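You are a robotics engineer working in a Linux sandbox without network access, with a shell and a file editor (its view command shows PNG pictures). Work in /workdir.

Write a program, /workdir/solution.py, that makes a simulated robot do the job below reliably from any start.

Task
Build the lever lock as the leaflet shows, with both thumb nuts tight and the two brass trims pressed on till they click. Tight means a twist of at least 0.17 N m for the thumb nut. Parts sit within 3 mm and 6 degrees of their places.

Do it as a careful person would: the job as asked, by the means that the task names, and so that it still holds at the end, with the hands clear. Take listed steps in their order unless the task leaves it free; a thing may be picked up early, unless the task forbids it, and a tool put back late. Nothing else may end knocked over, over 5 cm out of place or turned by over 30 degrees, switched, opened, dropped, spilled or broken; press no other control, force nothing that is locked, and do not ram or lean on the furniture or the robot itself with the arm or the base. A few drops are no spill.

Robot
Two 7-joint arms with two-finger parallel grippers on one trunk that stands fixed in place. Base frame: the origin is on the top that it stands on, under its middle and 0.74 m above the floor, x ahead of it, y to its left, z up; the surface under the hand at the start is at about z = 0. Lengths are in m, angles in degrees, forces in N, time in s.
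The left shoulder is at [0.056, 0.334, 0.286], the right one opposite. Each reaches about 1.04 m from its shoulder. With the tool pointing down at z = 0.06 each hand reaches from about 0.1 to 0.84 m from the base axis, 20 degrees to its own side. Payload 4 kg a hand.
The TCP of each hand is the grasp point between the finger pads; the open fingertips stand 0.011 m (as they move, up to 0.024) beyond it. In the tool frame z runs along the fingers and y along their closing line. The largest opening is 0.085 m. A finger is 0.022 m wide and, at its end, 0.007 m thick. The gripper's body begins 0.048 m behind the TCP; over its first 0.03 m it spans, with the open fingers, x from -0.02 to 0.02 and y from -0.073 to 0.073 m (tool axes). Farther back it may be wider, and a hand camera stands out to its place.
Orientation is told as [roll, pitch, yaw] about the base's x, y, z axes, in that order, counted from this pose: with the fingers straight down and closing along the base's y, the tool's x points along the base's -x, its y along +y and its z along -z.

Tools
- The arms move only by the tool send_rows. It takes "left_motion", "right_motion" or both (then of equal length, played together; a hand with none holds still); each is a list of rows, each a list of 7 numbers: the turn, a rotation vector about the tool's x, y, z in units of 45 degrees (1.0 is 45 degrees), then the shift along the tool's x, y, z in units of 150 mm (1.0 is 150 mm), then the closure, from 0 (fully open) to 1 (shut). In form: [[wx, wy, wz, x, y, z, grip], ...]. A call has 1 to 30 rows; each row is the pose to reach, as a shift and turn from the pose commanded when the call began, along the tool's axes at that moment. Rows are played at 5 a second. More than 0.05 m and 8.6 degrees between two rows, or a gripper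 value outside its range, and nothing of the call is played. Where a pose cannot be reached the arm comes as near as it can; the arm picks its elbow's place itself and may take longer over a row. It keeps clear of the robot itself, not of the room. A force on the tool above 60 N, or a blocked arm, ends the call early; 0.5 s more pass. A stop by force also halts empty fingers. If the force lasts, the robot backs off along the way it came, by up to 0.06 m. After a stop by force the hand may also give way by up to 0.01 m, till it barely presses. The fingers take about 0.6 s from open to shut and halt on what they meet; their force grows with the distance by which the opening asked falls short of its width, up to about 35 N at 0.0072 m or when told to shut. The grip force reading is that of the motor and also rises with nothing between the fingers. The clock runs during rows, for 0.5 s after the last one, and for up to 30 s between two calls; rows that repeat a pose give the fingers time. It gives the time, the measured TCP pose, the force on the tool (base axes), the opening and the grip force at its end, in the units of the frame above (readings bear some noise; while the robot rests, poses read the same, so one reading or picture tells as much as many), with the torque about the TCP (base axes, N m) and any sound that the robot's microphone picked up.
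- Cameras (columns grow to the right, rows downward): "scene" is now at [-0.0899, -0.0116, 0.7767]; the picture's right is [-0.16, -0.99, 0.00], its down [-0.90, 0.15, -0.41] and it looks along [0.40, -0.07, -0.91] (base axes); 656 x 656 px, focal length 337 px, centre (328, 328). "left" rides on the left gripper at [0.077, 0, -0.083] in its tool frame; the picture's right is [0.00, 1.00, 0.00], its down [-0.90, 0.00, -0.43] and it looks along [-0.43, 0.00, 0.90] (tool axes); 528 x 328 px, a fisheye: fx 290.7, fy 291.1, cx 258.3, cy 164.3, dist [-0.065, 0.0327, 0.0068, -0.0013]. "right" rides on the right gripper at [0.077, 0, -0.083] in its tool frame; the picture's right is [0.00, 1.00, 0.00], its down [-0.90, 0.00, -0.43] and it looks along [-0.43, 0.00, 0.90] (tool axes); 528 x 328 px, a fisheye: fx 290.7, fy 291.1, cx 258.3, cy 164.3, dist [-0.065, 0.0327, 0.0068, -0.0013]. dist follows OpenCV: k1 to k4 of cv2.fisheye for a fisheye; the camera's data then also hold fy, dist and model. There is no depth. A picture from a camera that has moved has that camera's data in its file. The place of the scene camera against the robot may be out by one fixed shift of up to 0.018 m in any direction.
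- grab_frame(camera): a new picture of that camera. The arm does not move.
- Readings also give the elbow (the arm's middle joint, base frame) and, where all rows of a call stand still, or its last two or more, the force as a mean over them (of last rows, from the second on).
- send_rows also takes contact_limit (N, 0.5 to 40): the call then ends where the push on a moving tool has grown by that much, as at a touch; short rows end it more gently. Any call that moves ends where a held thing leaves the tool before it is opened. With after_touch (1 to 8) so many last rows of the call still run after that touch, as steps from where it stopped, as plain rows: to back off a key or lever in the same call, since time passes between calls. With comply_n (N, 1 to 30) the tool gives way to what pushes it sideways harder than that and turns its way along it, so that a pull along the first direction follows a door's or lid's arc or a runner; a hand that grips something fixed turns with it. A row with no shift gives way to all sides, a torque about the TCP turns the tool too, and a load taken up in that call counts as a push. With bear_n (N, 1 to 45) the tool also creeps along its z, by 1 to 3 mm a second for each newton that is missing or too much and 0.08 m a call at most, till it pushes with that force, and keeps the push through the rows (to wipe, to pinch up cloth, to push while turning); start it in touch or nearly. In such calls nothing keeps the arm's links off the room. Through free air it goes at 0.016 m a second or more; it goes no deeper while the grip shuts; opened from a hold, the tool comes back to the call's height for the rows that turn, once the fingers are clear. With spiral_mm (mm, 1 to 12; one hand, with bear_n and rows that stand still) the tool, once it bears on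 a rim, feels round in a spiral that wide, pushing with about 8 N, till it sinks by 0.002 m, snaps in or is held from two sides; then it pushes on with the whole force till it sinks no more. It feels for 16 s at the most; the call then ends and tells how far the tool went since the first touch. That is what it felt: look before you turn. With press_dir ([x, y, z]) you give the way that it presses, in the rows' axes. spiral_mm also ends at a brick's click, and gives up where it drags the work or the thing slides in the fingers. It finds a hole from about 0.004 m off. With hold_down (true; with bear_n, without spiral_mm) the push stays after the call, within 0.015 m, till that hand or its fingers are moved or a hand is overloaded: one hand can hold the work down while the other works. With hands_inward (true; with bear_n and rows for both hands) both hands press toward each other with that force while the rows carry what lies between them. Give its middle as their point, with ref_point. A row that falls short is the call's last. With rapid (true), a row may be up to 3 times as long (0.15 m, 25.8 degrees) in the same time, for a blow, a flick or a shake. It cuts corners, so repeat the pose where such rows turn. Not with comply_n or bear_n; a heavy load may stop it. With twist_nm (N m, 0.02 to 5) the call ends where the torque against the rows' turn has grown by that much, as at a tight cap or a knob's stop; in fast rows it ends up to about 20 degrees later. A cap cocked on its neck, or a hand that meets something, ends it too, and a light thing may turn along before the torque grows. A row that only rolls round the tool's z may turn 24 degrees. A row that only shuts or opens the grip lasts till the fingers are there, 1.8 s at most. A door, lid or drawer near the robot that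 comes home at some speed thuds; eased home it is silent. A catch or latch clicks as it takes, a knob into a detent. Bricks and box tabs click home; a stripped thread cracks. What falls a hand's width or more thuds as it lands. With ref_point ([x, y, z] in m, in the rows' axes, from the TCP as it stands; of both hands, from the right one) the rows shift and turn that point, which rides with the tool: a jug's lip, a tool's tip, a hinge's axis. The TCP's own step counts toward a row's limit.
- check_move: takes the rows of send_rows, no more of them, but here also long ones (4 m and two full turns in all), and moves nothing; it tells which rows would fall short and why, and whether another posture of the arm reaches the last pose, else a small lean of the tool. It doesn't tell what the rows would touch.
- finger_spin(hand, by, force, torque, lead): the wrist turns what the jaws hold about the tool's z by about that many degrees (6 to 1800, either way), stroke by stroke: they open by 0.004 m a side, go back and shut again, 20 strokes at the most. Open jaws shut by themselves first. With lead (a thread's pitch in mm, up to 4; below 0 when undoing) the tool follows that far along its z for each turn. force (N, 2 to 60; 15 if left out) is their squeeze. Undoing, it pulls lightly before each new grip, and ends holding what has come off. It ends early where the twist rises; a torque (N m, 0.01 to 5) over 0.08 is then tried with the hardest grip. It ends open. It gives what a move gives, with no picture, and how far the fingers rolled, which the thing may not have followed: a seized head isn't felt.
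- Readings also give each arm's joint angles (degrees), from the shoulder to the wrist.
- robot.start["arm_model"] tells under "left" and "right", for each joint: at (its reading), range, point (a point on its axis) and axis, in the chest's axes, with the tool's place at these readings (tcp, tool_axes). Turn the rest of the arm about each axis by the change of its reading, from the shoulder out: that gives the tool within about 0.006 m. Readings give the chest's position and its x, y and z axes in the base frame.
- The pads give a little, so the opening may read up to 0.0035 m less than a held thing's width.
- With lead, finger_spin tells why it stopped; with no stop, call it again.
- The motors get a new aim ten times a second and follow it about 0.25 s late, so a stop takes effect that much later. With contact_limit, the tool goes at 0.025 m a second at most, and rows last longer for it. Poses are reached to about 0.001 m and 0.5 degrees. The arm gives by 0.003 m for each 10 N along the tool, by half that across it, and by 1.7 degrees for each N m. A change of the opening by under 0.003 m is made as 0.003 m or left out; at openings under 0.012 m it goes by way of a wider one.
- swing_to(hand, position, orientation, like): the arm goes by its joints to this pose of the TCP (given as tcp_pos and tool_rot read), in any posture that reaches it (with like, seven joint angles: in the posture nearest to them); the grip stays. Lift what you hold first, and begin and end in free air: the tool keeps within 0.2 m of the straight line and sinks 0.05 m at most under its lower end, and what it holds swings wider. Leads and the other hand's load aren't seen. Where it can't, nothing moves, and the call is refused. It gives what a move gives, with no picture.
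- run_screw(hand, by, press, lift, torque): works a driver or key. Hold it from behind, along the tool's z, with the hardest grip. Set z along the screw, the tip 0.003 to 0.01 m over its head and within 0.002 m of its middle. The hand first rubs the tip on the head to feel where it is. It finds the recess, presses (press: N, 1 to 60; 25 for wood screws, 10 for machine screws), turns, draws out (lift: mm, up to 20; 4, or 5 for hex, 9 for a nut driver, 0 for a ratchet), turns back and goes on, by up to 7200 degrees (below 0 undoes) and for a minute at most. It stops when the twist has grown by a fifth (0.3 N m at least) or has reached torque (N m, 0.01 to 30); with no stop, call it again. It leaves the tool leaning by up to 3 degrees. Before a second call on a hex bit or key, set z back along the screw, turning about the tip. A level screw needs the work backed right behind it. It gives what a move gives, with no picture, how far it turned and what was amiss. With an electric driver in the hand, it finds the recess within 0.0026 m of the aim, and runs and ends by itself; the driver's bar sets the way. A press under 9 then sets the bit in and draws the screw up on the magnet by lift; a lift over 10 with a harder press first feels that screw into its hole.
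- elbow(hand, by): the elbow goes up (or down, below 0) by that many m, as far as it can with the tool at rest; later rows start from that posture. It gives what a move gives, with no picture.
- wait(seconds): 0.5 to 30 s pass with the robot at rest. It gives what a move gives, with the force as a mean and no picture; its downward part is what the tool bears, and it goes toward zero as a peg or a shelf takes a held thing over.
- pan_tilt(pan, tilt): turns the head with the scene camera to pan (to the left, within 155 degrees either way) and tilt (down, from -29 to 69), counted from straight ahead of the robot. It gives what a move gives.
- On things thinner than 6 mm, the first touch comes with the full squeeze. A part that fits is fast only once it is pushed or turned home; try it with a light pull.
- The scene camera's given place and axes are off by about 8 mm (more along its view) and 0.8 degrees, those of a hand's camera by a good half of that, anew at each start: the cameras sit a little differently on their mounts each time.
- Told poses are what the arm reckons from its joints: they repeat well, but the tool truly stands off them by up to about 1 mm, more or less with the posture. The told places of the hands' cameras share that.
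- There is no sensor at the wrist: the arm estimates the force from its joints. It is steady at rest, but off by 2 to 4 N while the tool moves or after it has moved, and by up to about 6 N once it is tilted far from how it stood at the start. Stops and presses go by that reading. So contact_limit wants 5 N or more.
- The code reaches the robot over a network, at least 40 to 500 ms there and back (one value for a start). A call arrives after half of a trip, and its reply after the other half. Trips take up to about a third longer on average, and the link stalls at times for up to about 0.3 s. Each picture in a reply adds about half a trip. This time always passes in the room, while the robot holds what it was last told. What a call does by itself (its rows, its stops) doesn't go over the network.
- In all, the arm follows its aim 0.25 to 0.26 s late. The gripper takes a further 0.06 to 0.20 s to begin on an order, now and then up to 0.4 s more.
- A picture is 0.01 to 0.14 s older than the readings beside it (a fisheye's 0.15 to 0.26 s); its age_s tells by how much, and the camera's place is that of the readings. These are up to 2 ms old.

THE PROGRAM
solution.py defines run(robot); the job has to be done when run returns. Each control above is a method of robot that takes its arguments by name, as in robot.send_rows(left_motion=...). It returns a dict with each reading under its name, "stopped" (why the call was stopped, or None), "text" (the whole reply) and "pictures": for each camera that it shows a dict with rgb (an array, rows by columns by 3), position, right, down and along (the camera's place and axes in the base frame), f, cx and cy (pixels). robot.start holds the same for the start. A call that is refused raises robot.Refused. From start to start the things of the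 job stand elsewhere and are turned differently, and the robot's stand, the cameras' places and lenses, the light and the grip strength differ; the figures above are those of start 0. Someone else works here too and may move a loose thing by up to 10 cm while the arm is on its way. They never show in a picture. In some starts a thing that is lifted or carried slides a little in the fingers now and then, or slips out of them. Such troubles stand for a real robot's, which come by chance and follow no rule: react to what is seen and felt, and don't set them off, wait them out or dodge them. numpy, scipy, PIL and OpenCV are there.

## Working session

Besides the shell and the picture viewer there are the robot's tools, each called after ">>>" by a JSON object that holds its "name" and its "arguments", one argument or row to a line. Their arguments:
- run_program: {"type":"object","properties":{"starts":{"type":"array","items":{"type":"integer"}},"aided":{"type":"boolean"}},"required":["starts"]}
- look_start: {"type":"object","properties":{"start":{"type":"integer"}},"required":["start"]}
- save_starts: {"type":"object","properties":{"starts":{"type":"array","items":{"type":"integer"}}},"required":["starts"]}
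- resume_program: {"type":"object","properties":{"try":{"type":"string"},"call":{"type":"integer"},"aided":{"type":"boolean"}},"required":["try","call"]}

Start 0 reads:
time_s: 0.0
left_tcp_pos: [0.3961, 0.2335, 0.328]
left_tool_rot: [0.0, 0.0, 0.0]
left_ft_force: [0.0, 0.0, 0.0]
left_wrist_torque: [0.0, 0.0, 0.0]
left_width: 0.0852
left_gripper_force: 0.2
left_joint angles: [-43.0, 32.6, -94.6, 94.9, 32.5, 88.3, 126.5]
left_elbow: [0.2141, 0.4901, 0.644]
right_tcp_pos: [0.4474, -0.1071, 0.3184]
right_tool_rot: [0.0, 0.0, -0.1]
right_ft_force: [0.0, 0.0, 0.0]
right_wrist_torque: [0.0, 0.0, 0.0]
right_width: 0.0852
right_gripper_force: 0.2
right_joint angles: [8.5, 22.2, -32.0, 80.2, 11.8, 80.8, 139.5]
right_elbow: [0.215, -0.3131, 0.6772]
chest position: [0.0, -0.0001, 0.2858]
chest axes: [[1.0, -0.0004, 0.0], [0.0004, 1.0, 0.0], [0.0, 0.0, 1.0]]
head pan, tilt: [-9.4, 66.0]
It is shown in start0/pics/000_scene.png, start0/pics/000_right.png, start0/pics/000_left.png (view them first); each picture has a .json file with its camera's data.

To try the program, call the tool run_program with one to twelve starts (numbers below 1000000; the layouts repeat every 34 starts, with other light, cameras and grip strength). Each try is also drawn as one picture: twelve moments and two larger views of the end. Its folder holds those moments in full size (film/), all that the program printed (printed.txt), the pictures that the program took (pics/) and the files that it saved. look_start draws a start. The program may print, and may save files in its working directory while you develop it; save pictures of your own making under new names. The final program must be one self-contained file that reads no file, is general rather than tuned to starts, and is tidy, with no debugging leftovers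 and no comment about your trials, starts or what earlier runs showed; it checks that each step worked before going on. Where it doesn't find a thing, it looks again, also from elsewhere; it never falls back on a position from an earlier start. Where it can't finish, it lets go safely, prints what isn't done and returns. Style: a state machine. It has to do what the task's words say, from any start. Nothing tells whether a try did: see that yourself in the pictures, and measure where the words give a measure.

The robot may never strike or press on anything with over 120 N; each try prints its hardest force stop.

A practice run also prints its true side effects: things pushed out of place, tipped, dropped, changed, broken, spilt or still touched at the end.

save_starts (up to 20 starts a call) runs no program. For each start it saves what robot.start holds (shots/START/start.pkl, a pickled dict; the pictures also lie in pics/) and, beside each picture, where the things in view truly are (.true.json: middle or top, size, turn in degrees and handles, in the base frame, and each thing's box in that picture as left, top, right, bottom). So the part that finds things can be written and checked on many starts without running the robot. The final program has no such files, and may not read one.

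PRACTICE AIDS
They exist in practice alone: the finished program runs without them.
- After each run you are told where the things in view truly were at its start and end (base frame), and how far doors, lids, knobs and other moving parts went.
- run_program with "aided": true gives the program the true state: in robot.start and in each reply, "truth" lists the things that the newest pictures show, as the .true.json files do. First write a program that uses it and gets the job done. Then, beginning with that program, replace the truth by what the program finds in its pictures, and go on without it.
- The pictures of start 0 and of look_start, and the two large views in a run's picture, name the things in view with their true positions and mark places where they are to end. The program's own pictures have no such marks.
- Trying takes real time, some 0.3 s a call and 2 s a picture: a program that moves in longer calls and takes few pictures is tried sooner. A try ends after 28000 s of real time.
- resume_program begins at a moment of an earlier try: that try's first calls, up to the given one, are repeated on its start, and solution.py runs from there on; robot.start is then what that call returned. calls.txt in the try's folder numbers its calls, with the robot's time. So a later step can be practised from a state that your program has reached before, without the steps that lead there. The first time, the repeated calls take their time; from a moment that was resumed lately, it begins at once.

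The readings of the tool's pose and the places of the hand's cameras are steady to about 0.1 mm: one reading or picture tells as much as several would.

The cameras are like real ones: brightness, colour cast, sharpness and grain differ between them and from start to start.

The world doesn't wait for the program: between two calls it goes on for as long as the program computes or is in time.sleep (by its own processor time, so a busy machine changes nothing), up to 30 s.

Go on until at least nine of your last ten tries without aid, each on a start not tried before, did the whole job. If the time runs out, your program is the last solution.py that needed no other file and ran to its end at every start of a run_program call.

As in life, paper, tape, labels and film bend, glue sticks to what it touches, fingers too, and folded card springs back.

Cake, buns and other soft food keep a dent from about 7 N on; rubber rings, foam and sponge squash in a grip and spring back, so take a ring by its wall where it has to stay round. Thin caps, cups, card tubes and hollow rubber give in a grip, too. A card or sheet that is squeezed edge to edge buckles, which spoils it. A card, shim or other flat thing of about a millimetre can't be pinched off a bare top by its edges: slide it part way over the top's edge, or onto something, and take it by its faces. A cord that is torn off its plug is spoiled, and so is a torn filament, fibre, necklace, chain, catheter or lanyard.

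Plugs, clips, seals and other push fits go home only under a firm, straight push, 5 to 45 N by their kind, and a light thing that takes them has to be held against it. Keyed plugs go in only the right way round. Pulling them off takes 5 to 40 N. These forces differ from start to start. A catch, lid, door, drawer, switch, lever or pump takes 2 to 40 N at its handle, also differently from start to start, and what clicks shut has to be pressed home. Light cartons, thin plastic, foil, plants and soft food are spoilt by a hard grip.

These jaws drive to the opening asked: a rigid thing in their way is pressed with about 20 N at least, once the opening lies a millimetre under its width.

```bash
cd /workdir; ls -laR . | head -50; nproc; free -g; python3 -c "import cv2, scipy, numpy; print(cv2.__version__, scipy.__version__, numpy.__version__)"; for f in start0/pics/*.json; do echo $f; cat $f; echo; done
```

```text
.:
total 16
drwxr-xr-x  4 agent agent 4096 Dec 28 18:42 .
drwxr-xr-x 22 root  root  4096 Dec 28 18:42 ..
drwxr-xr-x  2 agent agent 4096 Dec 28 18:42 pics
drwxr-xr-x  3 agent agent 4096 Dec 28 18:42 start0

./pics:
total 8
drwxr-xr-x 2 agent agent 4096 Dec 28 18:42 .
drwxr-xr-x 4 agent agent 4096 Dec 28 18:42 ..

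./start0:
total 12
drwxr-xr-x 3 agent agent 4096 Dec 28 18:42 .
drwxr-xr-x 4 agent agent 4096 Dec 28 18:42 ..
drwxr-xr-x 2 agent agent 4096 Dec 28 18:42 pics

./start0/pics:
total 1172
drwxr-xr-x 2 agent agent   4096 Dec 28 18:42 .
drwxr-xr-x 3 agent agent   4096 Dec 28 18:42 ..
-rw-r--r-- 1 agent agent    273 Jan  1  1970 000_left.json
-rw-r--r-- 1 agent agent 276055 Jan  1  1970 000_left.png
-rw-r--r-- 1 agent agent    272 Jan  1  1970 000_right.json
-rw-r--r-- 1 agent agent 286802 Jan  1  1970 000_right.png
-rw-r--r-- 1 agent agent    201 Jan  1  1970 000_scene.json
-rw-r--r-- 1 agent agent 610008 Jan  1  1970 000_scene.png
2
               total        used        free      shared  buff/cache   available
Mem:               3           0           3           0           0           3
Swap:              0           0           0
4.12.0 1.16.1 2.3.5
start0/pics/000_left.json
{"position": [0.3205, 0.2335, 0.4113], "right": [0.0025, 1.0, -0.0017], "down": [0.9029, -0.0016, 0.4298], "along": [0.4298, -0.0026, -0.9029], "f": 290.7, "cx": 258.3, "cy": 164.3, "fy": 291.1, "dist": [-0.065, 0.0327, 0.0068, -0.0013], "model": "fisheye", "age_s": 0.231}
start0/pics/000_right.json
{"position": [0.3712, -0.107, 0.4012], "right": [0.0029, 1.0, -0.0018], "down": [0.9029, -0.0018, 0.4299], "along": [0.4299, -0.0029, -0.9029], "f": 290.7, "cx": 258.3, "cy": 164.3, "fy": 291.1, "dist": [-0.065, 0.0327, 0.0068, -0.0013], "model": "fisheye", "age_s": 0.18}
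start0/pics/000_scene.json
{"position": [-0.0899, -0.0116, 0.7767], "right": [-0.1637, -0.9865, 0.0], "down": [-0.9012, 0.1496, -0.4068], "along": [0.4013, -0.0666, -0.9135], "f": 337.3, "cx": 328.0, "cy": 328.0, "age_s": 0.036}
```

View /workdir/start0/pics/000_scene.png

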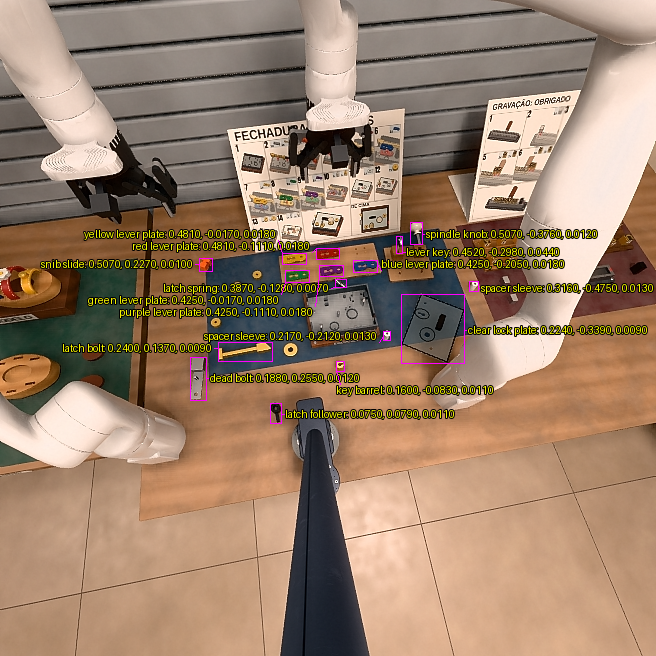

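View /workdir/start0/pics/000_right.png

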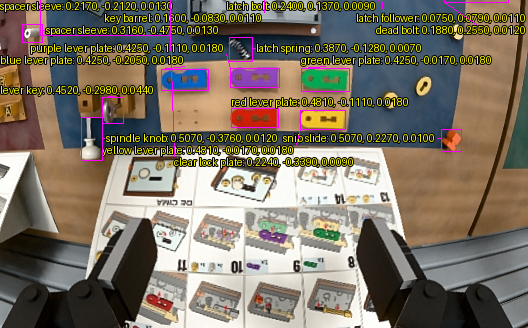

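View /workdir/start0/pics/000_left.png

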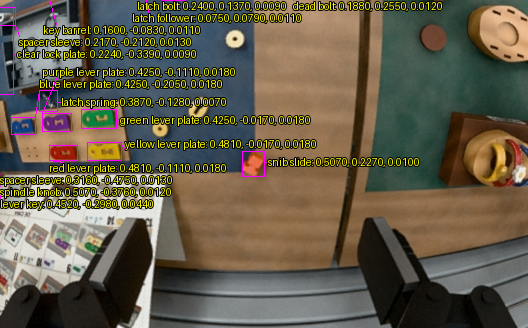

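>>> {"name": "save_starts", "arguments": {
  "starts": [0,1,2,3,4,5,6,7,8,9,10,11,12,13,14,15,16,17,18,19]
}}

```text
shots/0: start.pkl, pics/000_scene.true.json, pics/000_right.true.json, pics/000_left.true.json
shots/1: start.pkl, pics/000_scene.true.json, pics/000_right.true.json, pics/000_left.true.json
shots/2: start.pkl, pics/000_scene.true.json, pics/000_right.true.json, pics/000_left.true.json
shots/3: start.pkl, pics/000_scene.true.json, pics/000_right.true.json, pics/000_left.true.json
shots/4: start.pkl, pics/000_scene.true.json, pics/000_right.true.json, pics/000_left.true.json
shots/5: start.pkl, pics/000_scene.true.json, pics/000_right.true.json, pics/000_left.true.json
shots/6: start.pkl, pics/000_scene.true.json, pics/000_right.true.json, pics/000_left.true.json
shots/7: start.pkl, pics/000_scene.true.json, pics/000_right.true.json, pics/000_left.true.json
shots/8: start.pkl, pics/000_scene.true.json, pics/000_right.true.json, pics/000_left.true.json
shots/9: start.pkl, pics/000_scene.true.json, pics/000_right.true.json, pics/000_left.true.json
shots/10: start.pkl, pics/000_scene.true.json, pics/000_right.true.json, pics/000_left.true.json
shots/11: start.pkl, pics/000_scene.true.json, pics/000_right.true.json, pics/000_left.true.json
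shots/12: start.pkl, pics/000_scene.true.json, pics/000_right.true.json, pics/000_left.true.json
shots/13: start.pkl, pics/000_scene.true.json, pics/000_right.true.json, pics/000_left.true.json
shots/14: start.pkl, pics/000_scene.true.json, pics/000_right.true.json, pics/000_left.true.json
shots/15: start.pkl, pics/000_scene.true.json, pics/000_right.true.json, pics/000_left.true.json
shots/16: start.pkl, pics/000_scene.true.json, pics/000_right.true.json, pics/000_left.true.json
shots/17: start.pkl, pics/000_scene.true.json, pics/000_right.true.json, pics/000_left.true.json
shots/18: start.pkl, pics/000_scene.true.json, pics/000_right.true.json, pics/000_left.true.json
shots/19: start.pkl, pics/000_scene.true.json, pics/000_right.true.json, pics/000_left.true.json
```

>>> {"name": "look_start", "arguments": {
  "start": 1
}}

```text
time_s: 0.0
left_tcp_pos: [0.4837, 0.2485, 0.328]
left_tool_rot: [0.0, -0.1, 0.0]
left_ft_force: [0.0, 0.0, 0.0]
left_wrist_torque: [0.0, 0.0, 0.0]
left_width: 0.0853
left_gripper_force: 0.0
left_joint angles: [-30.6, 31.6, -70.6, 81.2, 29.7, 87.6, 141.7]
left_elbow: [0.241, 0.448, 0.6471]
right_tcp_pos: [0.4081, -0.2126, 0.3669]
right_tool_rot: [0.0, -0.1, -0.1]
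right_ft_force: [0.0, 0.0, 0.0]
right_wrist_torque: [0.0, 0.0, 0.0]
right_width: 0.0853
right_gripper_force: 0.2
right_joint angles: [-36.7, 25.8, -84.3, 86.0, 25.7, 91.1, 133.5]
right_elbow: [0.195, -0.445, 0.6679]
chest position: [0.0001, 0.0, 0.2857]
chest axes: [[1.0, 0.0, 0.0], [0.0, 1.0, 0.0], [0.0, 0.0, 1.0]]
head pan, tilt: [-13.8, 67.6]
pictures: runs/002_start1/pics/000_scene.png, runs/002_start1/pics/000_right.png, runs/002_start1/pics/000_left.png
```

```bash
cd /workdir; cat shots/0/pics/000_scene.true.json; echo; ls shots/0/pics; python3 -c "
import pickle
d=pickle.load(open('shots/0/start.pkl','rb'))
for k,v in d.items():
    if k=='pictures':
        for c,p in v.items(): print(c,{a:(b if a!='rgb' else b.shape) for a,b in p.items()})
    else: print(k,':',v)
"
```

```text
{"time_s": 0.0, "things": [{"name": "latch bolt", "centre": [0.24, 0.137, 0.009], "size": [0.125, 0.028, 0.018], "yaw": 92.0, "tilt": 0, "foot_top_z": [0.0, 0.018], "box": [218, 342, 272, 361]}, {"name": "latch spring", "centre": [0.387, -0.128, 0.007], "size": [0.032, 0.013, 0.013], "yaw": -140.0, "tilt": 0, "foot_top_z": [0.0, 0.013], "box": [335, 279, 346, 287]}, {"name": "latch follower", "centre": [0.075, 0.079, 0.011], "size": [0.026, 0.041, 0.022], "yaw": 70.0, "tilt": 0, "foot_top_z": [0.0, 0.022], "box": [270, 403, 281, 423]}, {"name": "snib slide", "centre": [0.507, 0.227, 0.01], "size": [0.028, 0.022, 0.02], "yaw": -31.0, "tilt": 0, "foot_top_z": [0.0, 0.02], "box": [199, 258, 212, 271]}, {"name": "dead bolt", "centre": [0.188, 0.255, 0.012], "size": [0.099, 0.028, 0.025], "yaw": 172.0, "tilt": 0, "foot_top_z": [0.0, 0.025], "box": [190, 357, 206, 400]}, {"name": "red lever plate", "centre": [0.481, -0.111, 0.018], "size": [0.063, 0.026, 0.004], "yaw": -90.0, "tilt": 0, "foot_top_z":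 [0.016, 0.02], "box": [316, 248, 339, 259]}, {"name": "blue lever plate", "centre": [0.425, -0.205, 0.018], "size": [0.063, 0.026, 0.004], "yaw": -90.0, "tilt": 0, "foot_top_z": [0.016, 0.02], "box": [353, 260, 377, 272]}, {"name": "yellow lever plate", "centre": [0.481, -0.017, 0.018], "size": [0.063, 0.026, 0.004], "yaw": -90.0, "tilt": 0, "foot_top_z": [0.016, 0.02], "box": [282, 253, 306, 264]}, {"name": "green lever plate", "centre": [0.425, -0.017, 0.018], "size": [0.063, 0.026, 0.004], "yaw": -90.0, "tilt": 0, "foot_top_z": [0.016, 0.02], "box": [285, 270, 309, 282]}, {"name": "purple lever plate", "centre": [0.425, -0.111, 0.018], "size": [0.063, 0.026, 0.004], "yaw": -90.0, "tilt": 0, "foot_top_z": [0.016, 0.02], "box": [319, 265, 343, 276]}, {"name": "key barrel", "centre": [0.16, -0.083, 0.011], "size": [0.017, 0.017, 0.022], "yaw": 5.0, "tilt": 0, "foot_top_z": [0.0, 0.022], "box": [336, 361, 344, 371]}, {"name": "spacer sleeve", "centre": [0.316, -0.475, 0.013], "size": [0.014, 0.014, 0.025], "yaw": 48.0, "tilt": 0, "foot_top_z": [0.0, 0.025], "box": [469, 281, 478, 291]}, {"name": "spacer sleeve", "centre": [0.217, -0.212, 0.013], "size": [0.014, 0.014, 0.025], "yaw": 175.0, "tilt": 0, "foot_top_z": [0.0, 0.025], "box": [383, 331, 390, 340]}, {"name": "clear lock plate", "centre": [0.224, -0.339, 0.009], "size": [0.16, 0.12, 0.017], "yaw": 146.0, "tilt": 0, "foot_top_z": [0.0, 0.017], "box": [401, 294, 464, 363]}, {"name": "spindle knob", "centre": [0.507, -0.376, 0.012], "size": [0.036, 0.036, 0.068], "yaw": 145.0, "tilt": 76, "foot_top_z": [-0.016, 0.04], "box": [410, 222, 422, 244]}, {"name": "lever key", "centre": [0.452, -0.298, 0.044], "size": [0.007, 0.032, 0.072], "yaw": -94.0, "tilt": 0, "foot_top_z": [0.008, 0.08], "box": [396, 236, 402, 253]}]}
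000_left.json
000_left.png
000_left.true.json
000_right.json
000_right.png
000_right.true.json
000_scene.json
000_scene.png
000_scene.true.json
stopped : None
text : time_s: 0.0
left_tcp_pos: [0.3961, 0.2335, 0.328]
left_tool_rot: [0.0, 0.0, 0.0]
left_ft_force: [0.0, 0.0, 0.0]
left_wrist_torque: [0.0, 0.0, 0.0]
left_width: 0.0852
left_gripper_force: 0.2
left_joint angles: [-43.0, 32.6, -94.6, 94.9, 32.5, 88.3, 126.5]
left_elbow: [0.2141, 0.4901, 0.644]
right_tcp_pos: [0.4474, -0.1071, 0.3184]
right_tool_rot: [0.0, 0.0, -0.1]
right_ft_force: [0.0, 0.0, 0.0]
right_wrist_torque: [0.0, 0.0, 0.0]
right_width: 0.0852
right_gripper_force: 0.2
right_joint angles: [8.5, 22.2, -32.0, 80.2, 11.8, 80.8, 139.5]
right_elbow: [0.215, -0.3131, 0.6772]
chest position: [0.0, -0.0001, 0.2858]
chest axes: [[1.0, -0.0004, 0.0], [0.0004, 1.0, 0.0], [0.0, 0.0, 1.0]]
head pan, tilt: [-9.4, 66.0]
time_s : 0.0
left_tcp_pos : [0.3961, 0.2335, 0.328]
left_tool_rot : [0.0, 0.0, 0.0]
left_ft_force : [0.0, 0.0, 0.0]
left_wrist_torque : [0.0, 0.0, 0.0]
left_width : 0.0852
left_gripper_force : 0.2
left_joint angles : [-43.0, 32.6, -94.6, 94.9, 32.5, 88.3, 126.5]
left_elbow : [0.2141, 0.4901, 0.644]
right_tcp_pos : [0.4474, -0.1071, 0.3184]
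right_tool_rot : [0.0, 0.0, -0.1]
right_ft_force : [0.0, 0.0, 0.0]
right_wrist_torque : [0.0, 0.0, 0.0]
right_width : 0.0852
right_gripper_force : 0.2
right_joint angles : [8.5, 22.2, -32.0, 80.2, 11.8, 80.8, 139.5]
right_elbow : [0.215, -0.3131, 0.6772]
chest position : [0.0, -0.0001, 0.2858]
chest axes : [[1.0, -0.0004, 0.0], [0.0004, 1.0, 0.0], [0.0, 0.0, 1.0]]
head pan, tilt : [-9.4, 66.0]
scene {'position': array([-0.0899, -0.0116,  0.7767]), 'right': array([-0.1637, -0.9865,  0.    ]), 'down': array([-0.9012,  0.1496, -0.4068]), 'along': array([ 0.4013, -0.0666, -0.9135]), 'f': 337.3, 'cx': 328.0, 'cy': 328.0, 'age_s': 0.036, 'rgb': (656, 656, 3)}
right {'position': array([ 0.3712, -0.107 ,  0.4012]), 'right': array([ 0.0029,  1.    , -0.0018]), 'down': array([ 0.9029, -0.0018,  0.4299]), 'along': array([ 0.4299, -0.0029, -0.9029]), 'f': 290.7, 'cx': 258.3, 'cy': 164.3, 'fy': 291.1, 'dist': array([-0.065 ,  0.0327,  0.0068, -0.0013]), 'model': 'fisheye', 'age_s': 0.18, 'rgb': (328, 528, 3)}
left {'position': array([0.3205, 0.2335, 0.4113]), 'right': array([ 0.0025,  1.    , -0.0017]), 'down': array([ 0.9029, -0.0016,  0.4298]), 'along': array([ 0.4298, -0.0026, -0.9029]), 'f': 290.7, 'cx': 258.3, 'cy': 164.3, 'fy': 291.1, 'dist': array([-0.065 ,  0.0327,  0.0068, -0.0013]), 'model': 'fisheye', 'age_s': 0.231, 'rgb': (328, 528, 3)}
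arm_model : {'left': {'at': [-42.98, 32.64, -94.61, 94.92, 32.54, 88.3, 126.47], 'range': [[-175.0, 175.0], [-126.0, 126.0], [-175.0, 175.0], [2.0, 145.0], [-175.0, 175.0], [-117.0, 117.0], [-175.0, 175.0]], 'point': [[0.06, 0.33, -0.1283], [0.0563, 0.3339, 0.0], [0.135, 0.416, 0.1772], [0.2138, 0.4901, 0.3578], [0.3333, 0.3192, 0.3551], [0.3961, 0.2339, 0.3521], [0.396, 0.2337, 0.1846]], 'axis': [[0.0, 0.0, -1.0], [-0.6817, 0.7316, 0.0], [0.3946, 0.3677, 0.842], [0.6688, 0.5134, -0.5377], [0.5939, -0.804, -0.029], [0.8044, 0.5942, -0.0001], [0.0004, -0.0007, -1.0]], 'slides': [False, False, False, False, False, False, False], 'tcp': [0.396, 0.2336, 0.0426], 'tool_axes': [[-1.0, 0.0003, -0.0004], [0.0003, 1.0, -0.0007], [0.0004, -0.0007, -1.0]]}, 'right': {'at': [8.53, 22.21, -31.96, 80.24, 11.76, 80.84, 139.51], 'range': [[-175.0, 175.0], [-126.0, 126.0], [-175.0, 175.0], [2.0, 145.0], [-175.0, 175.0], [-117.0, 117.0], [-175.0, 175.0]], 'point': [[0.06, -0.33, -0.1283], [0.0608, -0.3353, 0.0], [0.1404, -0.3298, 0.1948], [0.2151, -0.3131, 0.3909], [0.3679, -0.1748, 0.359], [0.4474, -0.1068, 0.3421], [0.4474, -0.1068, 0.1746]], 'axis': [[0.0, 0.0, 1.0], [-0.1483, 0.9889, 0.0], [-0.3738, -0.0561, -0.9258], [-0.6105, 0.7663, 0.2001], [-0.7515, -0.6403, 0.1591], [-0.6487, 0.761, -0.0011], [-0.0007, 0.0008, 1.0]], 'slides': [False, False, False, False, False, False, False], 'tcp': [0.4475, -0.107, 0.0326], 'tool_axes': [[-1.0, 0.0009, -0.0007], [0.0009, 1.0, -0.0008], [0.0007, -0.0008, -1.0]]}}
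```

View /workdir/runs/002_start1/pics/000_scene.png

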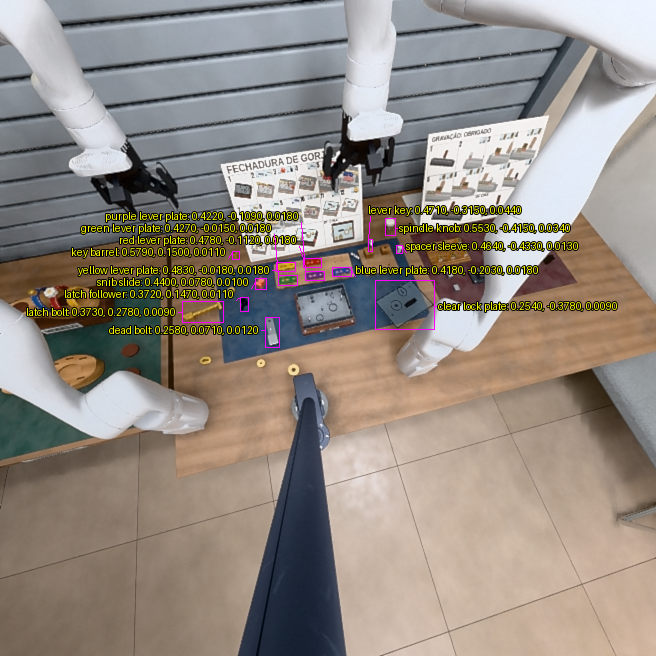

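```bash
cd /workdir; mkdir -p v; cat > show.py <<'EOF'
import sys, cv2, numpy as np
def crop(path, box=None, s=3, out='v/a.png', rot=False):
    im=cv2.imread(path)
    if box: im=im[box[1]:box[3],box[0]:box[2]]
    im=cv2.resize(im,None,fx=s,fy=s,interpolation=cv2.INTER_CUBIC)
    if rot: im=cv2.rotate(im,cv2.ROTATE_180)
    cv2.imwrite(out,im)
if __name__=='__main__':
    a=sys.argv
    box=[int(x) for x in a[3].split(',')] if len(a)>3 and a[3]!='-' else None
    crop(a[1],box,float(a[4]) if len(a)>4 else 3,a[2],len(a)>5)
EOF
python3 show.py shots/0/pics/000_scene.png v/a.png 170,90,510,440 3.5; python3 show.py shots/0/pics/000_right.png v/b.png - 2.5 r
python3 - <<'EOF'
import json,glob
for s in range(20):
    seen={}
    for c in ['scene','left','right']:
        for t in json.load(open(f'shots/{s}/pics/000_{c}.true.json'))['things']:
            seen[(t['name'],tuple(t['centre']))]=t
    print(s, len(seen), sorted(set(k[0] for k in seen)))
EOF
```

```text
0 16 ['blue lever plate', 'clear lock plate', 'dead bolt', 'green lever plate', 'key barrel', 'latch bolt', 'latch follower', 'latch spring', 'lever key', 'purple lever plate', 'red lever plate', 'snib slide', 'spacer sleeve', 'spindle knob', 'yellow lever plate']
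1 16 ['blue lever plate', 'clear lock plate', 'dead bolt', 'green lever plate', 'key barrel', 'latch bolt', 'latch follower', 'latch spring', 'lever key', 'purple lever plate', 'red lever plate', 'snib slide', 'spacer sleeve', 'spindle knob', 'yellow lever plate']
2 16 ['blue lever plate', 'clear lock plate', 'dead bolt', 'green lever plate', 'key barrel', 'latch bolt', 'latch follower', 'latch spring', 'lever key', 'purple lever plate', 'red lever plate', 'snib slide', 'spacer sleeve', 'spindle knob', 'yellow lever plate']
3 16 ['blue lever plate', 'clear lock plate', 'dead bolt', 'green lever plate', 'key barrel', 'latch bolt', 'latch follower', 'latch spring', 'lever key', 'purple lever plate', 'red lever plate', 'snib slide', 'spacer sleeve', 'spindle knob', 'yellow lever plate']
4 16 ['blue lever plate', 'clear lock plate', 'dead bolt', 'green lever plate', 'key barrel', 'latch bolt', 'latch follower', 'latch spring', 'lever key', 'purple lever plate', 'red lever plate', 'snib slide', 'spacer sleeve', 'spindle knob', 'yellow lever plate']
5 16 ['blue lever plate', 'clear lock plate', 'dead bolt', 'green lever plate', 'key barrel', 'latch bolt', 'latch follower', 'latch spring', 'lever key', 'purple lever plate', 'red lever plate', 'snib slide', 'spacer sleeve', 'spindle knob', 'yellow lever plate']
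6 16 ['blue lever plate', 'clear lock plate', 'dead bolt', 'green lever plate', 'key barrel', 'latch bolt', 'latch follower', 'latch spring', 'lever key', 'purple lever plate', 'red lever plate', 'snib slide', 'spacer sleeve', 'spindle knob', 'yellow lever plate']
7 16 ['blue lever plate', 'clear lock plate', 'dead bolt', 'green lever plate', 'key barrel', 'latch bolt', 'latch follower', 'latch spring', 'lever key', 'purple lever plate', 'red lever plate', 'snib slide', 'spacer sleeve', 'spindle knob', 'yellow lever plate']
8 16 ['blue lever plate', 'clear lock plate', 'dead bolt', 'green lever plate', 'key barrel', 'latch bolt', 'latch follower', 'latch spring', 'lever key', 'purple lever plate', 'red lever plate', 'snib slide', 'spacer sleeve', 'spindle knob', 'yellow lever plate']
9 16 ['blue lever plate', 'clear lock plate', 'dead bolt', 'green lever plate', 'key barrel', 'latch bolt', 'latch follower', 'latch spring', 'lever key', 'purple lever plate', 'red lever plate', 'snib slide', 'spacer sleeve', 'spindle knob', 'yellow lever plate']
10 16 ['blue lever plate', 'clear lock plate', 'dead bolt', 'green lever plate', 'key barrel', 'latch bolt', 'latch follower', 'latch spring', 'lever key', 'purple lever plate', 'red lever plate', 'snib slide', 'spacer sleeve', 'spindle knob', 'yellow lever plate']
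11 16 ['blue lever plate', 'clear lock plate', 'dead bolt', 'green lever plate', 'key barrel', 'latch bolt', 'latch follower', 'latch spring', 'lever key', 'purple lever plate', 'red lever plate', 'snib slide', 'spacer sleeve', 'spindle knob', 'yellow lever plate']
12 16 ['blue lever plate', 'clear lock plate', 'dead bolt', 'green lever plate', 'key barrel', 'latch bolt', 'latch follower', 'latch spring', 'lever key', 'purple lever plate', 'red lever plate', 'snib slide', 'spacer sleeve', 'spindle knob', 'yellow lever plate']
13 16 ['blue lever plate', 'clear lock plate', 'dead bolt', 'green lever plate', 'key barrel', 'latch bolt', 'latch follower', 'latch spring', 'lever key', 'purple lever plate', 'red lever plate', 'snib slide', 'spacer sleeve', 'spindle knob', 'yellow lever plate']
14 16 ['blue lever plate', 'clear lock plate', 'dead bolt', 'green lever plate', 'key barrel', 'latch bolt', 'latch follower', 'latch spring', 'lever key', 'purple lever plate', 'red lever plate', 'snib slide', 'spacer sleeve', 'spindle knob', 'yellow lever plate']
15 16 ['blue lever plate', 'clear lock plate', 'dead bolt', 'green lever plate', 'key barrel', 'latch bolt', 'latch follower', 'latch spring', 'lever key', 'purple lever plate', 'red lever plate', 'snib slide', 'spacer sleeve', 'spindle knob', 'yellow lever plate']
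16 16 ['blue lever plate', 'clear lock plate', 'dead bolt', 'green lever plate', 'key barrel', 'latch bolt', 'latch follower', 'latch spring', 'lever key', 'purple lever plate', 'red lever plate', 'snib slide', 'spacer sleeve', 'spindle knob', 'yellow lever plate']
17 16 ['blue lever plate', 'clear lock plate', 'dead bolt', 'green lever plate', 'key barrel', 'latch bolt', 'latch follower', 'latch spring', 'lever key', 'purple lever plate', 'red lever plate', 'snib slide', 'spacer sleeve', 'spindle knob', 'yellow lever plate']
18 16 ['blue lever plate', 'clear lock plate', 'dead bolt', 'green lever plate', 'key barrel', 'latch bolt', 'latch follower', 'latch spring', 'lever key', 'purple lever plate', 'red lever plate', 'snib slide', 'spacer sleeve', 'spindle knob', 'yellow lever plate']
19 16 ['blue lever plate', 'clear lock plate', 'dead bolt', 'green lever plate', 'key barrel', 'latch bolt', 'latch follower', 'latch spring', 'lever key', 'purple lever plate', 'red lever plate', 'snib slide', 'spacer sleeve', 'spindle knob', 'yellow lever plate']
```

View /workdir/v/a.png

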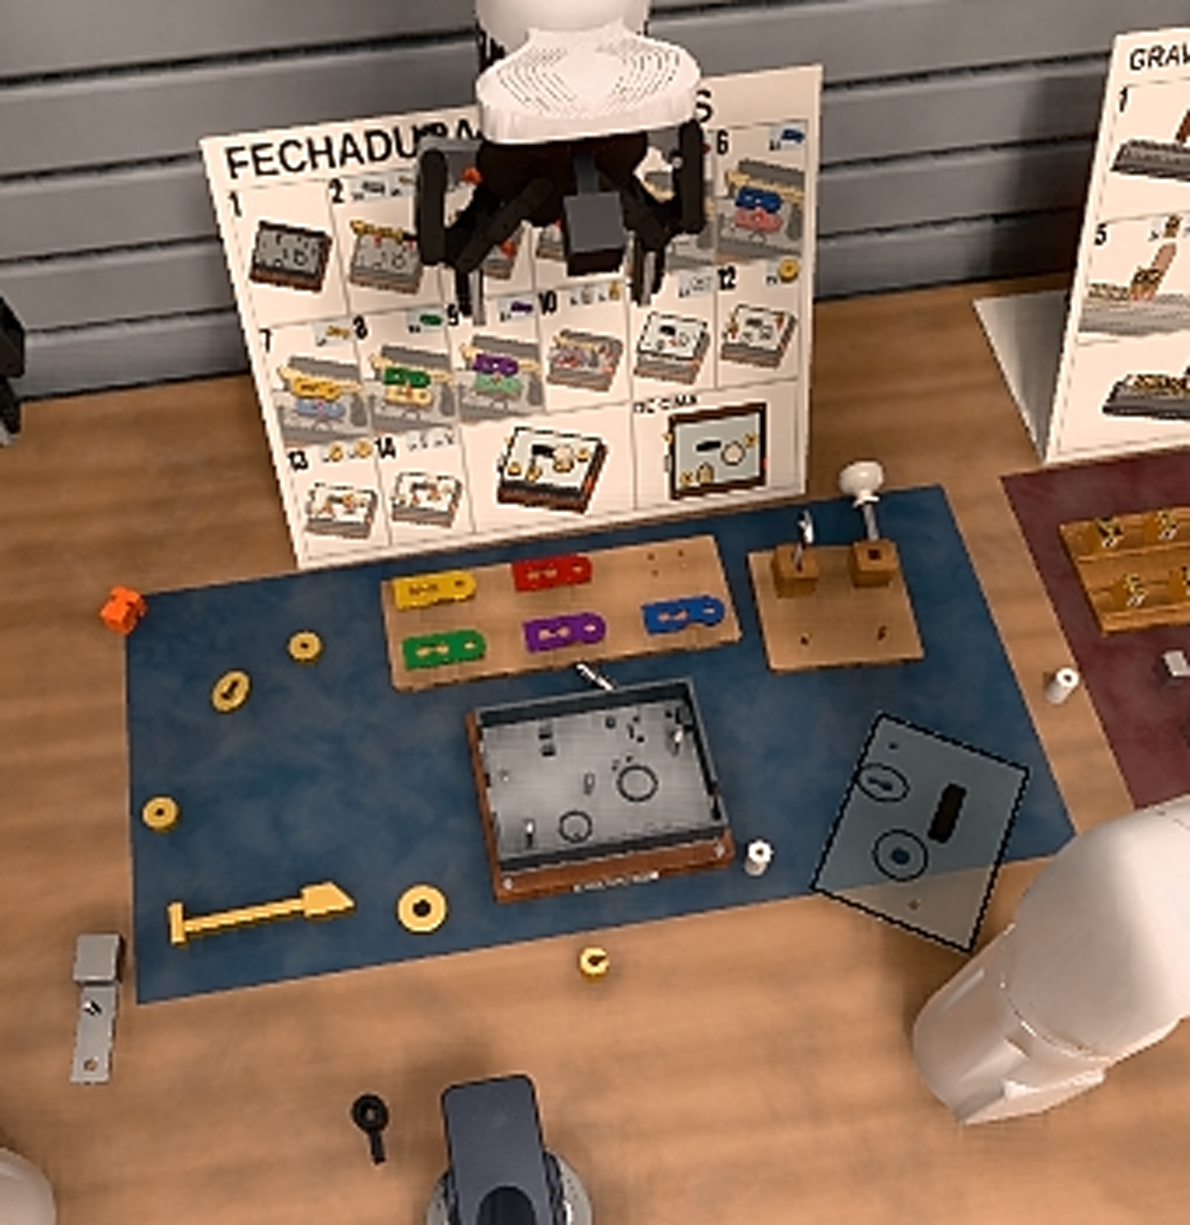

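View /workdir/v/b.png

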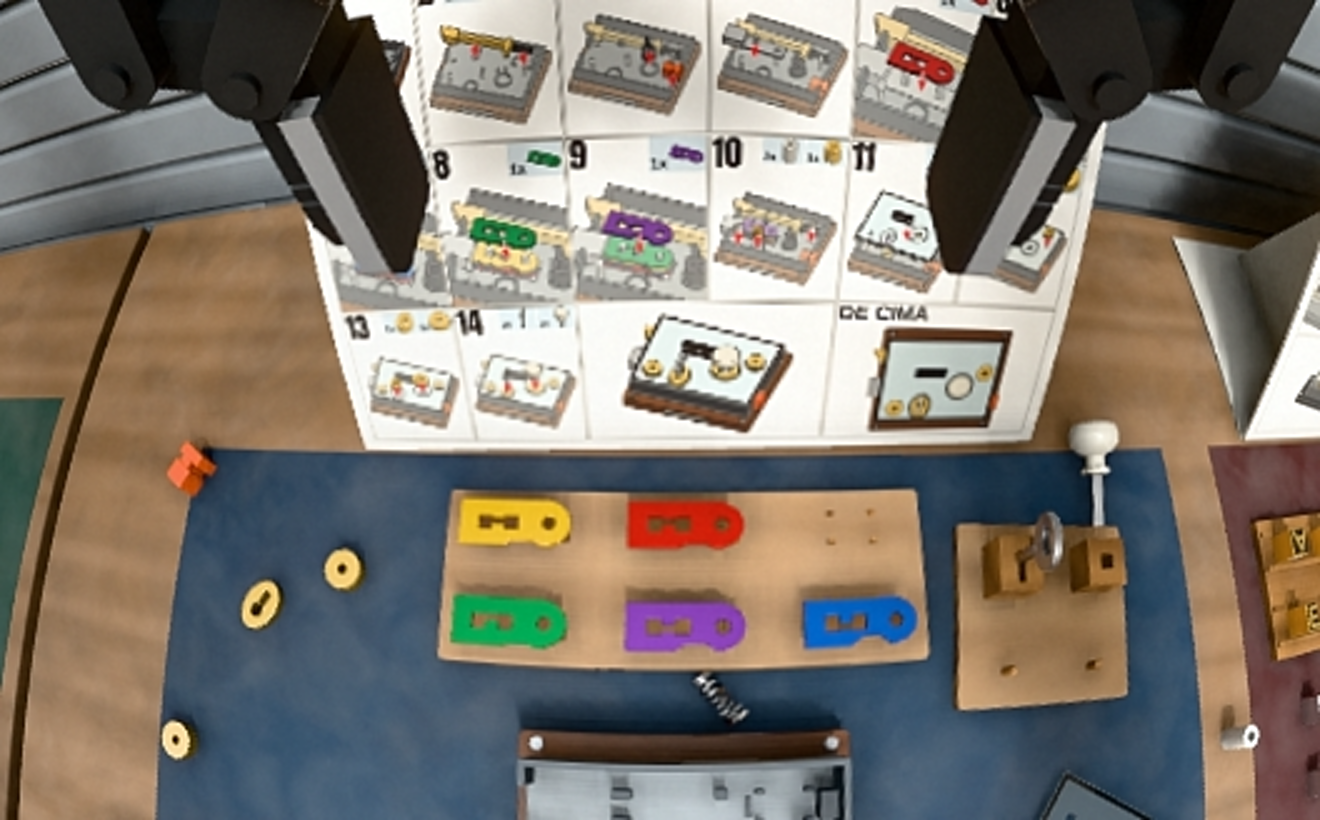

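>>> {"name": "save_starts", "arguments": {
  "starts": [20,21,22,23,24,25,26,27,28,29,30,31,32,33]
}}

```text
shots/20: start.pkl, pics/000_scene.true.json, pics/000_right.true.json, pics/000_left.true.json
shots/21: start.pkl, pics/000_scene.true.json, pics/000_right.true.json, pics/000_left.true.json
shots/22: start.pkl, pics/000_scene.true.json, pics/000_right.true.json, pics/000_left.true.json
shots/23: start.pkl, pics/000_scene.true.json, pics/000_right.true.json, pics/000_left.true.json
shots/24: start.pkl, pics/000_scene.true.json, pics/000_right.true.json, pics/000_left.true.json
shots/25: start.pkl, pics/000_scene.true.json, pics/000_right.true.json, pics/000_left.true.json
shots/26: start.pkl, pics/000_scene.true.json, pics/000_right.true.json, pics/000_left.true.json
shots/27: start.pkl, pics/000_scene.true.json, pics/000_right.true.json, pics/000_left.true.json
shots/28: start.pkl, pics/000_scene.true.json, pics/000_right.true.json, pics/000_left.true.json
shots/29: start.pkl, pics/000_scene.true.json, pics/000_right.true.json, pics/000_left.true.json
shots/30: start.pkl, pics/000_scene.true.json, pics/000_right.true.json, pics/000_left.true.json
shots/31: start.pkl, pics/000_scene.true.json, pics/000_right.true.json, pics/000_left.true.json
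shots/32: start.pkl, pics/000_scene.true.json, pics/000_right.true.json, pics/000_left.true.json
shots/33: start.pkl, pics/000_scene.true.json, pics/000_right.true.json, pics/000_left.true.json
```

```bash
cd /workdir; python3 - <<'EOF'
import json,glob,collections
D=collections.defaultdict(list)
for s in range(34):
    seen={}
    for c in ['scene','left','right']:
        for t in json.load(open(f'shots/{s}/pics/000_{c}.true.json'))['things']:
            seen[(t['name'],tuple(t['centre']))]=t
    for k,t in seen.items(): D[k[0]].append((s,t))
for n,l in D.items():
    if 'lever plate' in n and n[0]!='r': continue
    print(n,l[0][1]['size'], len(l))
    print('  '+' | '.join(f"{s}:{t['centre'][0]*1000:.0f},{t['centre'][1]*1000:.0f},{t['centre'][2]*1000:.0f},y{t['yaw']:.0f}"+(f",T{t['tilt']}" if t['tilt'] else '') for s,t in l))
EOF
```

```text
latch bolt [0.125, 0.028, 0.018] 34
  0:240,137,9,y92 | 1:373,278,9,y-77 | 2:336,681,9,y-82 | 3:378,769,9,y-12 | 4:293,-191,9,y6 | 5:539,604,9,y125 | 6:317,114,9,y-136 | 7:307,772,9,y-74 | 8:220,523,9,y-175 | 9:125,114,9,y-12 | 10:228,-154,9,y92 | 11:386,122,9,y61 | 12:142,69,9,y-87 | 13:209,486,9,y153 | 14:588,573,9,y140 | 15:209,197,9,y4 | 16:27,609,9,y-77 | 17:97,645,9,y160 | 18:239,304,9,y36 | 19:495,768,9,y-86 | 20:159,25,9,y6 | 21:323,568,9,y89 | 22:299,601,9,y5 | 23:161,-29,9,y29 | 24:189,-203,9,y12 | 25:172,238,9,y176 | 26:299,639,9,y-76 | 27:437,115,9,y43 | 28:218,53,9,y77 | 29:304,721,9,y-64 | 30:82,217,9,y-135 | 31:402,592,9,y83 | 32:173,-38,9,y27 | 33:105,23,9,y-122
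latch spring [0.032, 0.013, 0.013] 34
  0:387,-128,7,y-140 | 1:478,-270,7,y39,T153 | 2:311,-39,7,y-52 | 3:159,392,7,y168 | 4:304,64,7,y-159 | 5:473,142,7,y-109 | 6:355,-352,7,y-131 | 7:564,135,7,y144 | 8:386,359,7,y-79 | 9:426,216,7,y0 | 10:520,-61,7,y-142 | 11:590,-358,7,y103 | 12:692,225,7,y-147 | 13:380,-25,7,y22,T150 | 14:486,227,15,y40 | 15:243,-145,7,y13 | 16:277,238,7,y-156 | 17:186,308,7,y70 | 18:508,-190,7,y87,T120 | 19:338,520,7,y-53 | 20:490,222,7,y-8,T104 | 21:498,607,7,y-41 | 22:162,532,7,y-78 | 23:425,-129,7,y11 | 24:573,193,7,y112,T150 | 25:225,-255,7,y126 | 26:605,145,7,y174 | 27:543,-367,7,y111 | 28:280,51,7,y-44 | 29:293,523,7,y-77 | 30:101,128,7,y35 | 31:436,191,7,y168 | 32:664,264,7,y-26 | 33:540,17,7,y-31
latch follower [0.026, 0.041, 0.022] 34
  0:75,79,11,y70 | 1:372,147,11,y44 | 2:147,608,11,y153 | 3:270,686,11,y-130 | 4:542,33,11,y-46 | 5:288,597,11,y-147 | 6:116,233,11,y59 | 7:408,625,11,y-178 | 8:339,461,11,y19 | 9:565,-97,11,y152 | 10:82,-141,11,y-42 | 11:116,8,11,y77 | 12:41,-114,11,y103 | 13:237,301,11,y171 | 14:261,709,11,y-55 | 15:162,364,11,y-95 | 16:235,605,11,y-137 | 17:380,671,11,y100 | 18:411,294,11,y-124 | 19:142,389,11,y101 | 20:458,-179,11,y-137 | 21:230,768,11,y5 | 22:282,724,11,y56 | 23:24,-145,11,y-58 | 24:251,-86,11,y-134 | 25:377,189,11,y-157 | 26:125,610,11,y28 | 27:135,-125,11,y-64 | 28:208,-62,11,y142 | 29:351,515,11,y127 | 30:263,350,11,y-165 | 31:277,708,11,y82 | 32:345,-193,11,y-162 | 33:213,111,11,y129
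snib slide [0.028, 0.022, 0.02] 34
  0:507,227,10,y-31 | 1:440,78,10,y136 | 2:306,585,10,y-100 | 3:337,631,10,y43 | 4:251,49,10,y-152 | 5:346,432,10,y130 | 6:277,15,10,y146 | 7:163,389,10,y-61 | 8:263,446,10,y-177 | 9:284,-120,10,y-29 | 10:145,266,10,y141 | 11:273,139,10,y140 | 12:206,-94,10,y-116 | 13:81,237,10,y114 | 14:189,405,10,y-126 | 15:343,336,10,y-11 | 16:157,506,10,y-143 | 17:254,568,10,y-91 | 18:62,206,10,y-145 | 19:500,636,10,y64 | 20:139,-77,10,y-123 | 21:172,645,10,y10 | 22:311,521,10,y68 | 23:224,75,10,y55 | 24:255,-2,10,y28 | 25:194,-4,10,y127 | 26:405,569,10,y142 | 27:241,107,10,y-15 | 28:138,178,10,y-120 | 29:143,598,10,y152 | 30:270,282,10,y52 | 31:73,556,10,y-169 | 32:281,65,10,y-92 | 33:274,73,10,y-172
dead bolt [0.099, 0.028, 0.025] 34
  0:188,255,12,y172 | 1:258,71,12,y2 | 2:244,516,12,y-32 | 3:57,623,12,y-147 | 4:55,189,12,y97 | 5:420,530,12,y92 | 6:103,171,12,y-4 | 7:195,526,12,y-137 | 8:390,557,12,y-84 | 9:211,-19,12,y-65 | 10:181,-27,12,y92 | 11:391,246,12,y-37 | 12:279,-87,12,y73 | 13:349,314,12,y-4 | 14:320,544,12,y90 | 15:236,256,12,y0 | 16:327,562,12,y9 | 17:365,606,12,y162 | 18:157,93,12,y8 | 19:283,796,12,y-2 | 20:71,168,12,y102 | 21:-1,578,12,y156 | 22:384,764,12,y1 | 23:207,-173,12,y-153 | 24:125,76,12,y-151 | 25:110,-4,12,y-160 | 26:327,793,12,y-5 | 27:79,-30,12,y-95 | 28:282,-86,12,y80 | 29:571,697,12,y-16 | 30:414,395,12,y-129 | 31:296,525,12,y106 | 32:183,54,12,y14 | 33:236,16,12,y170
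red lever plate [0.063, 0.026, 0.004] 34
  0:481,-111,18,y-90 | 1:478,-112,18,y-93 | 2:417,334,18,y-89 | 3:477,372,18,y-97 | 4:400,183,18,y0 | 5:479,316,18,y-97 | 6:484,-112,18,y-94 | 7:471,386,18,y-87 | 8:491,279,18,y-91 | 9:389,176,18,y-1 | 10:403,182,18,y1 | 11:468,-102,18,y-87 | 12:383,177,18,y10 | 13:382,129,18,y-90 | 14:488,292,18,y-94 | 15:393,153,18,y-92 | 16:425,343,18,y-88 | 17:491,393,18,y-90 | 18:478,-114,18,y-94 | 19:479,408,18,y-85 | 20:384,179,18,y-8 | 21:484,380,18,y-91 | 22:431,363,18,y-94 | 23:403,196,18,y-1 | 24:411,176,18,y-6 | 25:477,-99,18,y-93 | 26:497,397,18,y-92 | 27:475,-114,18,y-89 | 28:427,191,18,y5 | 29:491,498,18,y-93 | 30:385,71,18,y-91 | 31:431,339,18,y-90 | 32:369,185,18,y0 | 33:421,193,18,y2
key barrel [0.017, 0.017, 0.022] 34
  0:160,-83,11,y5 | 1:579,150,11,y150 | 2:411,689,11,y-50 | 3:208,538,11,y68 | 4:216,-48,11,y-64 | 5:322,706,11,y-94 | 6:222,110,11,y-39 | 7:359,576,11,y107 | 8:437,455,11,y-69 | 9:418,-125,11,y-61 | 10:255,52,11,y153 | 11:156,-131,11,y-20 | 12:295,-204,11,y133 | 13:263,363,11,y-67 | 14:177,515,11,y162 | 15:82,486,11,y79 | 16:294,452,11,y-18 | 17:220,521,11,y-155 | 18:462,185,11,y-71 | 19:191,430,11,y-74 | 20:559,2,11,y8 | 21:383,660,11,y60 | 22:204,475,11,y-12 | 23:123,86,11,y97 | 24:227,178,11,y-57 | 25:159,-101,11,y86 | 26:157,663,11,y-11 | 27:174,-30,11,y-54 | 28:45,118,11,y-26 | 29:114,514,11,y-54 | 30:139,427,11,y92 | 31:215,585,11,y14 | 32:440,-115,11,y-151 | 33:274,-65,11,y-118
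spacer sleeve [0.014, 0.014, 0.025] 68
  0:316,-475,13,y48 | 0:217,-212,13,y175 | 1:464,-433,13,y-53 | 1:514,-338,13,y-130 | 2:200,176,13,y-156 | 2:260,237,13,y113 | 3:319,284,13,y-97 | 3:488,157,13,y-5 | 4:694,1,13,y20 | 4:564,-40,13,y-8 | 5:385,-67,13,y64 | 5:265,160,13,y-153 | 6:173,-122,13,y64 | 6:363,-236,13,y-58 | 7:423,78,13,y139 | 7:463,69,13,y-142 | 8:450,-60,13,y148 | 8:309,-52,13,y174 | 9:714,211,13,y75 | 9:558,18,13,y-164 | 10:579,150,13,y-9 | 10:549,-158,13,y-10 | 11:440,-428,13,y-168 | 11:179,-172,13,y89 | 12:733,40,13,y-13 | 12:372,-100,13,y-154 | 13:21,83,13,y-117 | 13:384,-92,21,y-43 | 14:425,-14,21,y26 | 14:398,83,7,y-13,T90 | 15:344,-106,21,y-118 | 15:436,-228,13,y116 | 16:115,246,13,y104 | 16:363,177,13,y100 | 17:381,204,13,y-147 | 17:249,268,13,y-122 | 18:142,-347,13,y-45 | 18:434,-360,21,y83 | 19:256,259,13,y-129 | 19:431,210,13,y14 | 20:729,70,13,y-80 | 20:723,126,13,y154 | 21:190,336,13,y-78 | 21:114,198,13,y-91 | 22:428,-25,13,y-57 | 22:389,17,13,y-78 | 23:701,34,13,y-32 | 23:607,55,13,y175 | 24:558,44,13,y-146 | 24:776,1,13,y134 | 25:296,-266,13,y-114 | 25:527,-421,13,y-180 | 26:189,319,13,y-105 | 26:425,162,21,y-137 | 27:138,-361,13,y0 | 27:237,-232,13,y10 | 28:683,256,13,y-132 | 28:539,-39,13,y117 | 29:392,6,13,y-123 | 29:422,198,21,y145 | 30:241,-54,13,y57 | 30:95,-39,13,y57 | 31:128,211,13,y74 | 31:409,10,13,y-82 | 32:531,-34,13,y126 | 32:759,124,13,y-83 | 33:559,78,13,y0 | 33:767,197,13,y41
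clear lock plate [0.16, 0.12, 0.017] 34
  0:224,-339,9,y146 | 1:254,-378,9,y109 | 2:84,167,9,y1 | 3:197,105,9,y1 | 4:613,-169,9,y-135 | 5:219,-5,9,y36 | 6:216,-391,9,y-126 | 7:206,192,9,y82 | 8:176,7,9,y-12 | 9:699,-132,9,y-170 | 10:647,2,9,y-6 | 11:252,-365,9,y130 | 12:632,-105,9,y99 | 13:154,-175,9,y-90 | 14:178,63,9,y-150 | 15:55,-189,9,y-12 | 16:233,101,9,y-67 | 17:223,125,9,y104 | 18:294,-344,9,y-91 | 19:229,91,9,y161 | 20:649,-166,9,y28 | 21:290,179,9,y-86 | 22:197,64,9,y15 | 23:642,-105,9,y-53 | 24:614,-102,9,y153 | 25:248,-381,9,y-80 | 26:176,118,9,y13 | 27:301,-339,9,y-89 | 28:709,-93,9,y-52 | 29:150,177,9,y161 | 30:111,-182,9,y-16 | 31:250,82,9,y-93 | 32:726,-56,9,y169 | 33:651,-127,9,y-36
spindle knob [0.036, 0.036, 0.068] 34
  0:507,-376,12,y145,T76 | 1:553,-415,34,y6 | 2:503,92,34,y-1 | 3:597,80,34,y129 | 4:693,280,34,y-45 | 5:433,1,42,y-36 | 6:458,-480,34,y-22 | 7:337,202,34,y95 | 8:293,159,34,y-46 | 9:679,23,34,y-160,T180 | 10:726,128,42,y91 | 11:226,-201,34,y-5 | 12:750,194,34,y-155 | 13:476,-170,34,y-29 | 14:544,-15,34,y-32 | 15:211,-242,34,y-15 | 16:432,-10,34,y-164 | 17:335,262,34,y173 | 18:548,-426,34,y27 | 19:213,210,34,y-85 | 20:660,252,34,y90 | 21:580,123,34,y-93 | 22:295,194,34,y91 | 23:719,111,42,y-27 | 24:669,26,34,y-162 | 25:576,-421,34,y40 | 26:490,149,42,y155 | 27:464,-438,34,y-52 | 28:715,71,34,y78 | 29:545,93,34,y139 | 30:416,-211,34,y-73 | 31:497,26,34,y-102 | 32:585,-38,34,y-13 | 33:600,25,34,y130
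lever key [0.007, 0.032, 0.072] 34
  0:452,-298,44,y-94 | 1:471,-315,44,y-90 | 2:408,144,44,y-84 | 3:423,183,44,y-86 | 4:630,165,44,y-1 | 5:484,74,44,y-94 | 6:471,-315,44,y-90 | 7:475,194,44,y-92 | 8:471,75,44,y-89 | 9:588,176,44,y9 | 10:642,176,44,y2 | 11:469,-293,44,y-92 | 12:598,163,44,y-1 | 13:364,-121,44,y-90 | 14:423,27,44,y-103 | 15:370,-60,44,y-86 | 16:421,135,44,y-90 | 17:476,122,44,y-101 | 18:470,-327,44,y-95 | 19:474,141,44,y-84 | 20:606,159,44,y-3 | 21:463,175,44,y-87 | 22:440,132,44,y-89 | 23:636,182,44,y0 | 24:615,171,44,y0 | 25:464,-313,44,y-82 | 26:478,195,44,y-100 | 27:471,-315,44,y-90 | 28:619,175,44,y1 | 29:466,202,44,y-113 | 30:356,-168,44,y-106 | 31:421,135,44,y-90 | 32:615,171,44,y0 | 33:639,191,44,y-7
```

```bash
cd /workdir; python3 - <<'EOF'
import cv2, numpy as np
for k in range(3):
    ims=[]
    for s in range(k*12,min(34,k*12+12)):
        im=cv2.imread(f'shots/{s}/pics/000_scene.png')[60:500,60:620].copy()
        cv2.putText(im,str(s),(5,30),0,1,(0,255,255),2)
        ims.append(im)
    while len(ims)<12: ims.append(ims[0]*0)
    cv2.imwrite(f'v/m{k}.png',np.vstack([np.hstack(ims[i*3:i*3+3]) for i in range(4)]))
EOF
```

```text
(no output)
```

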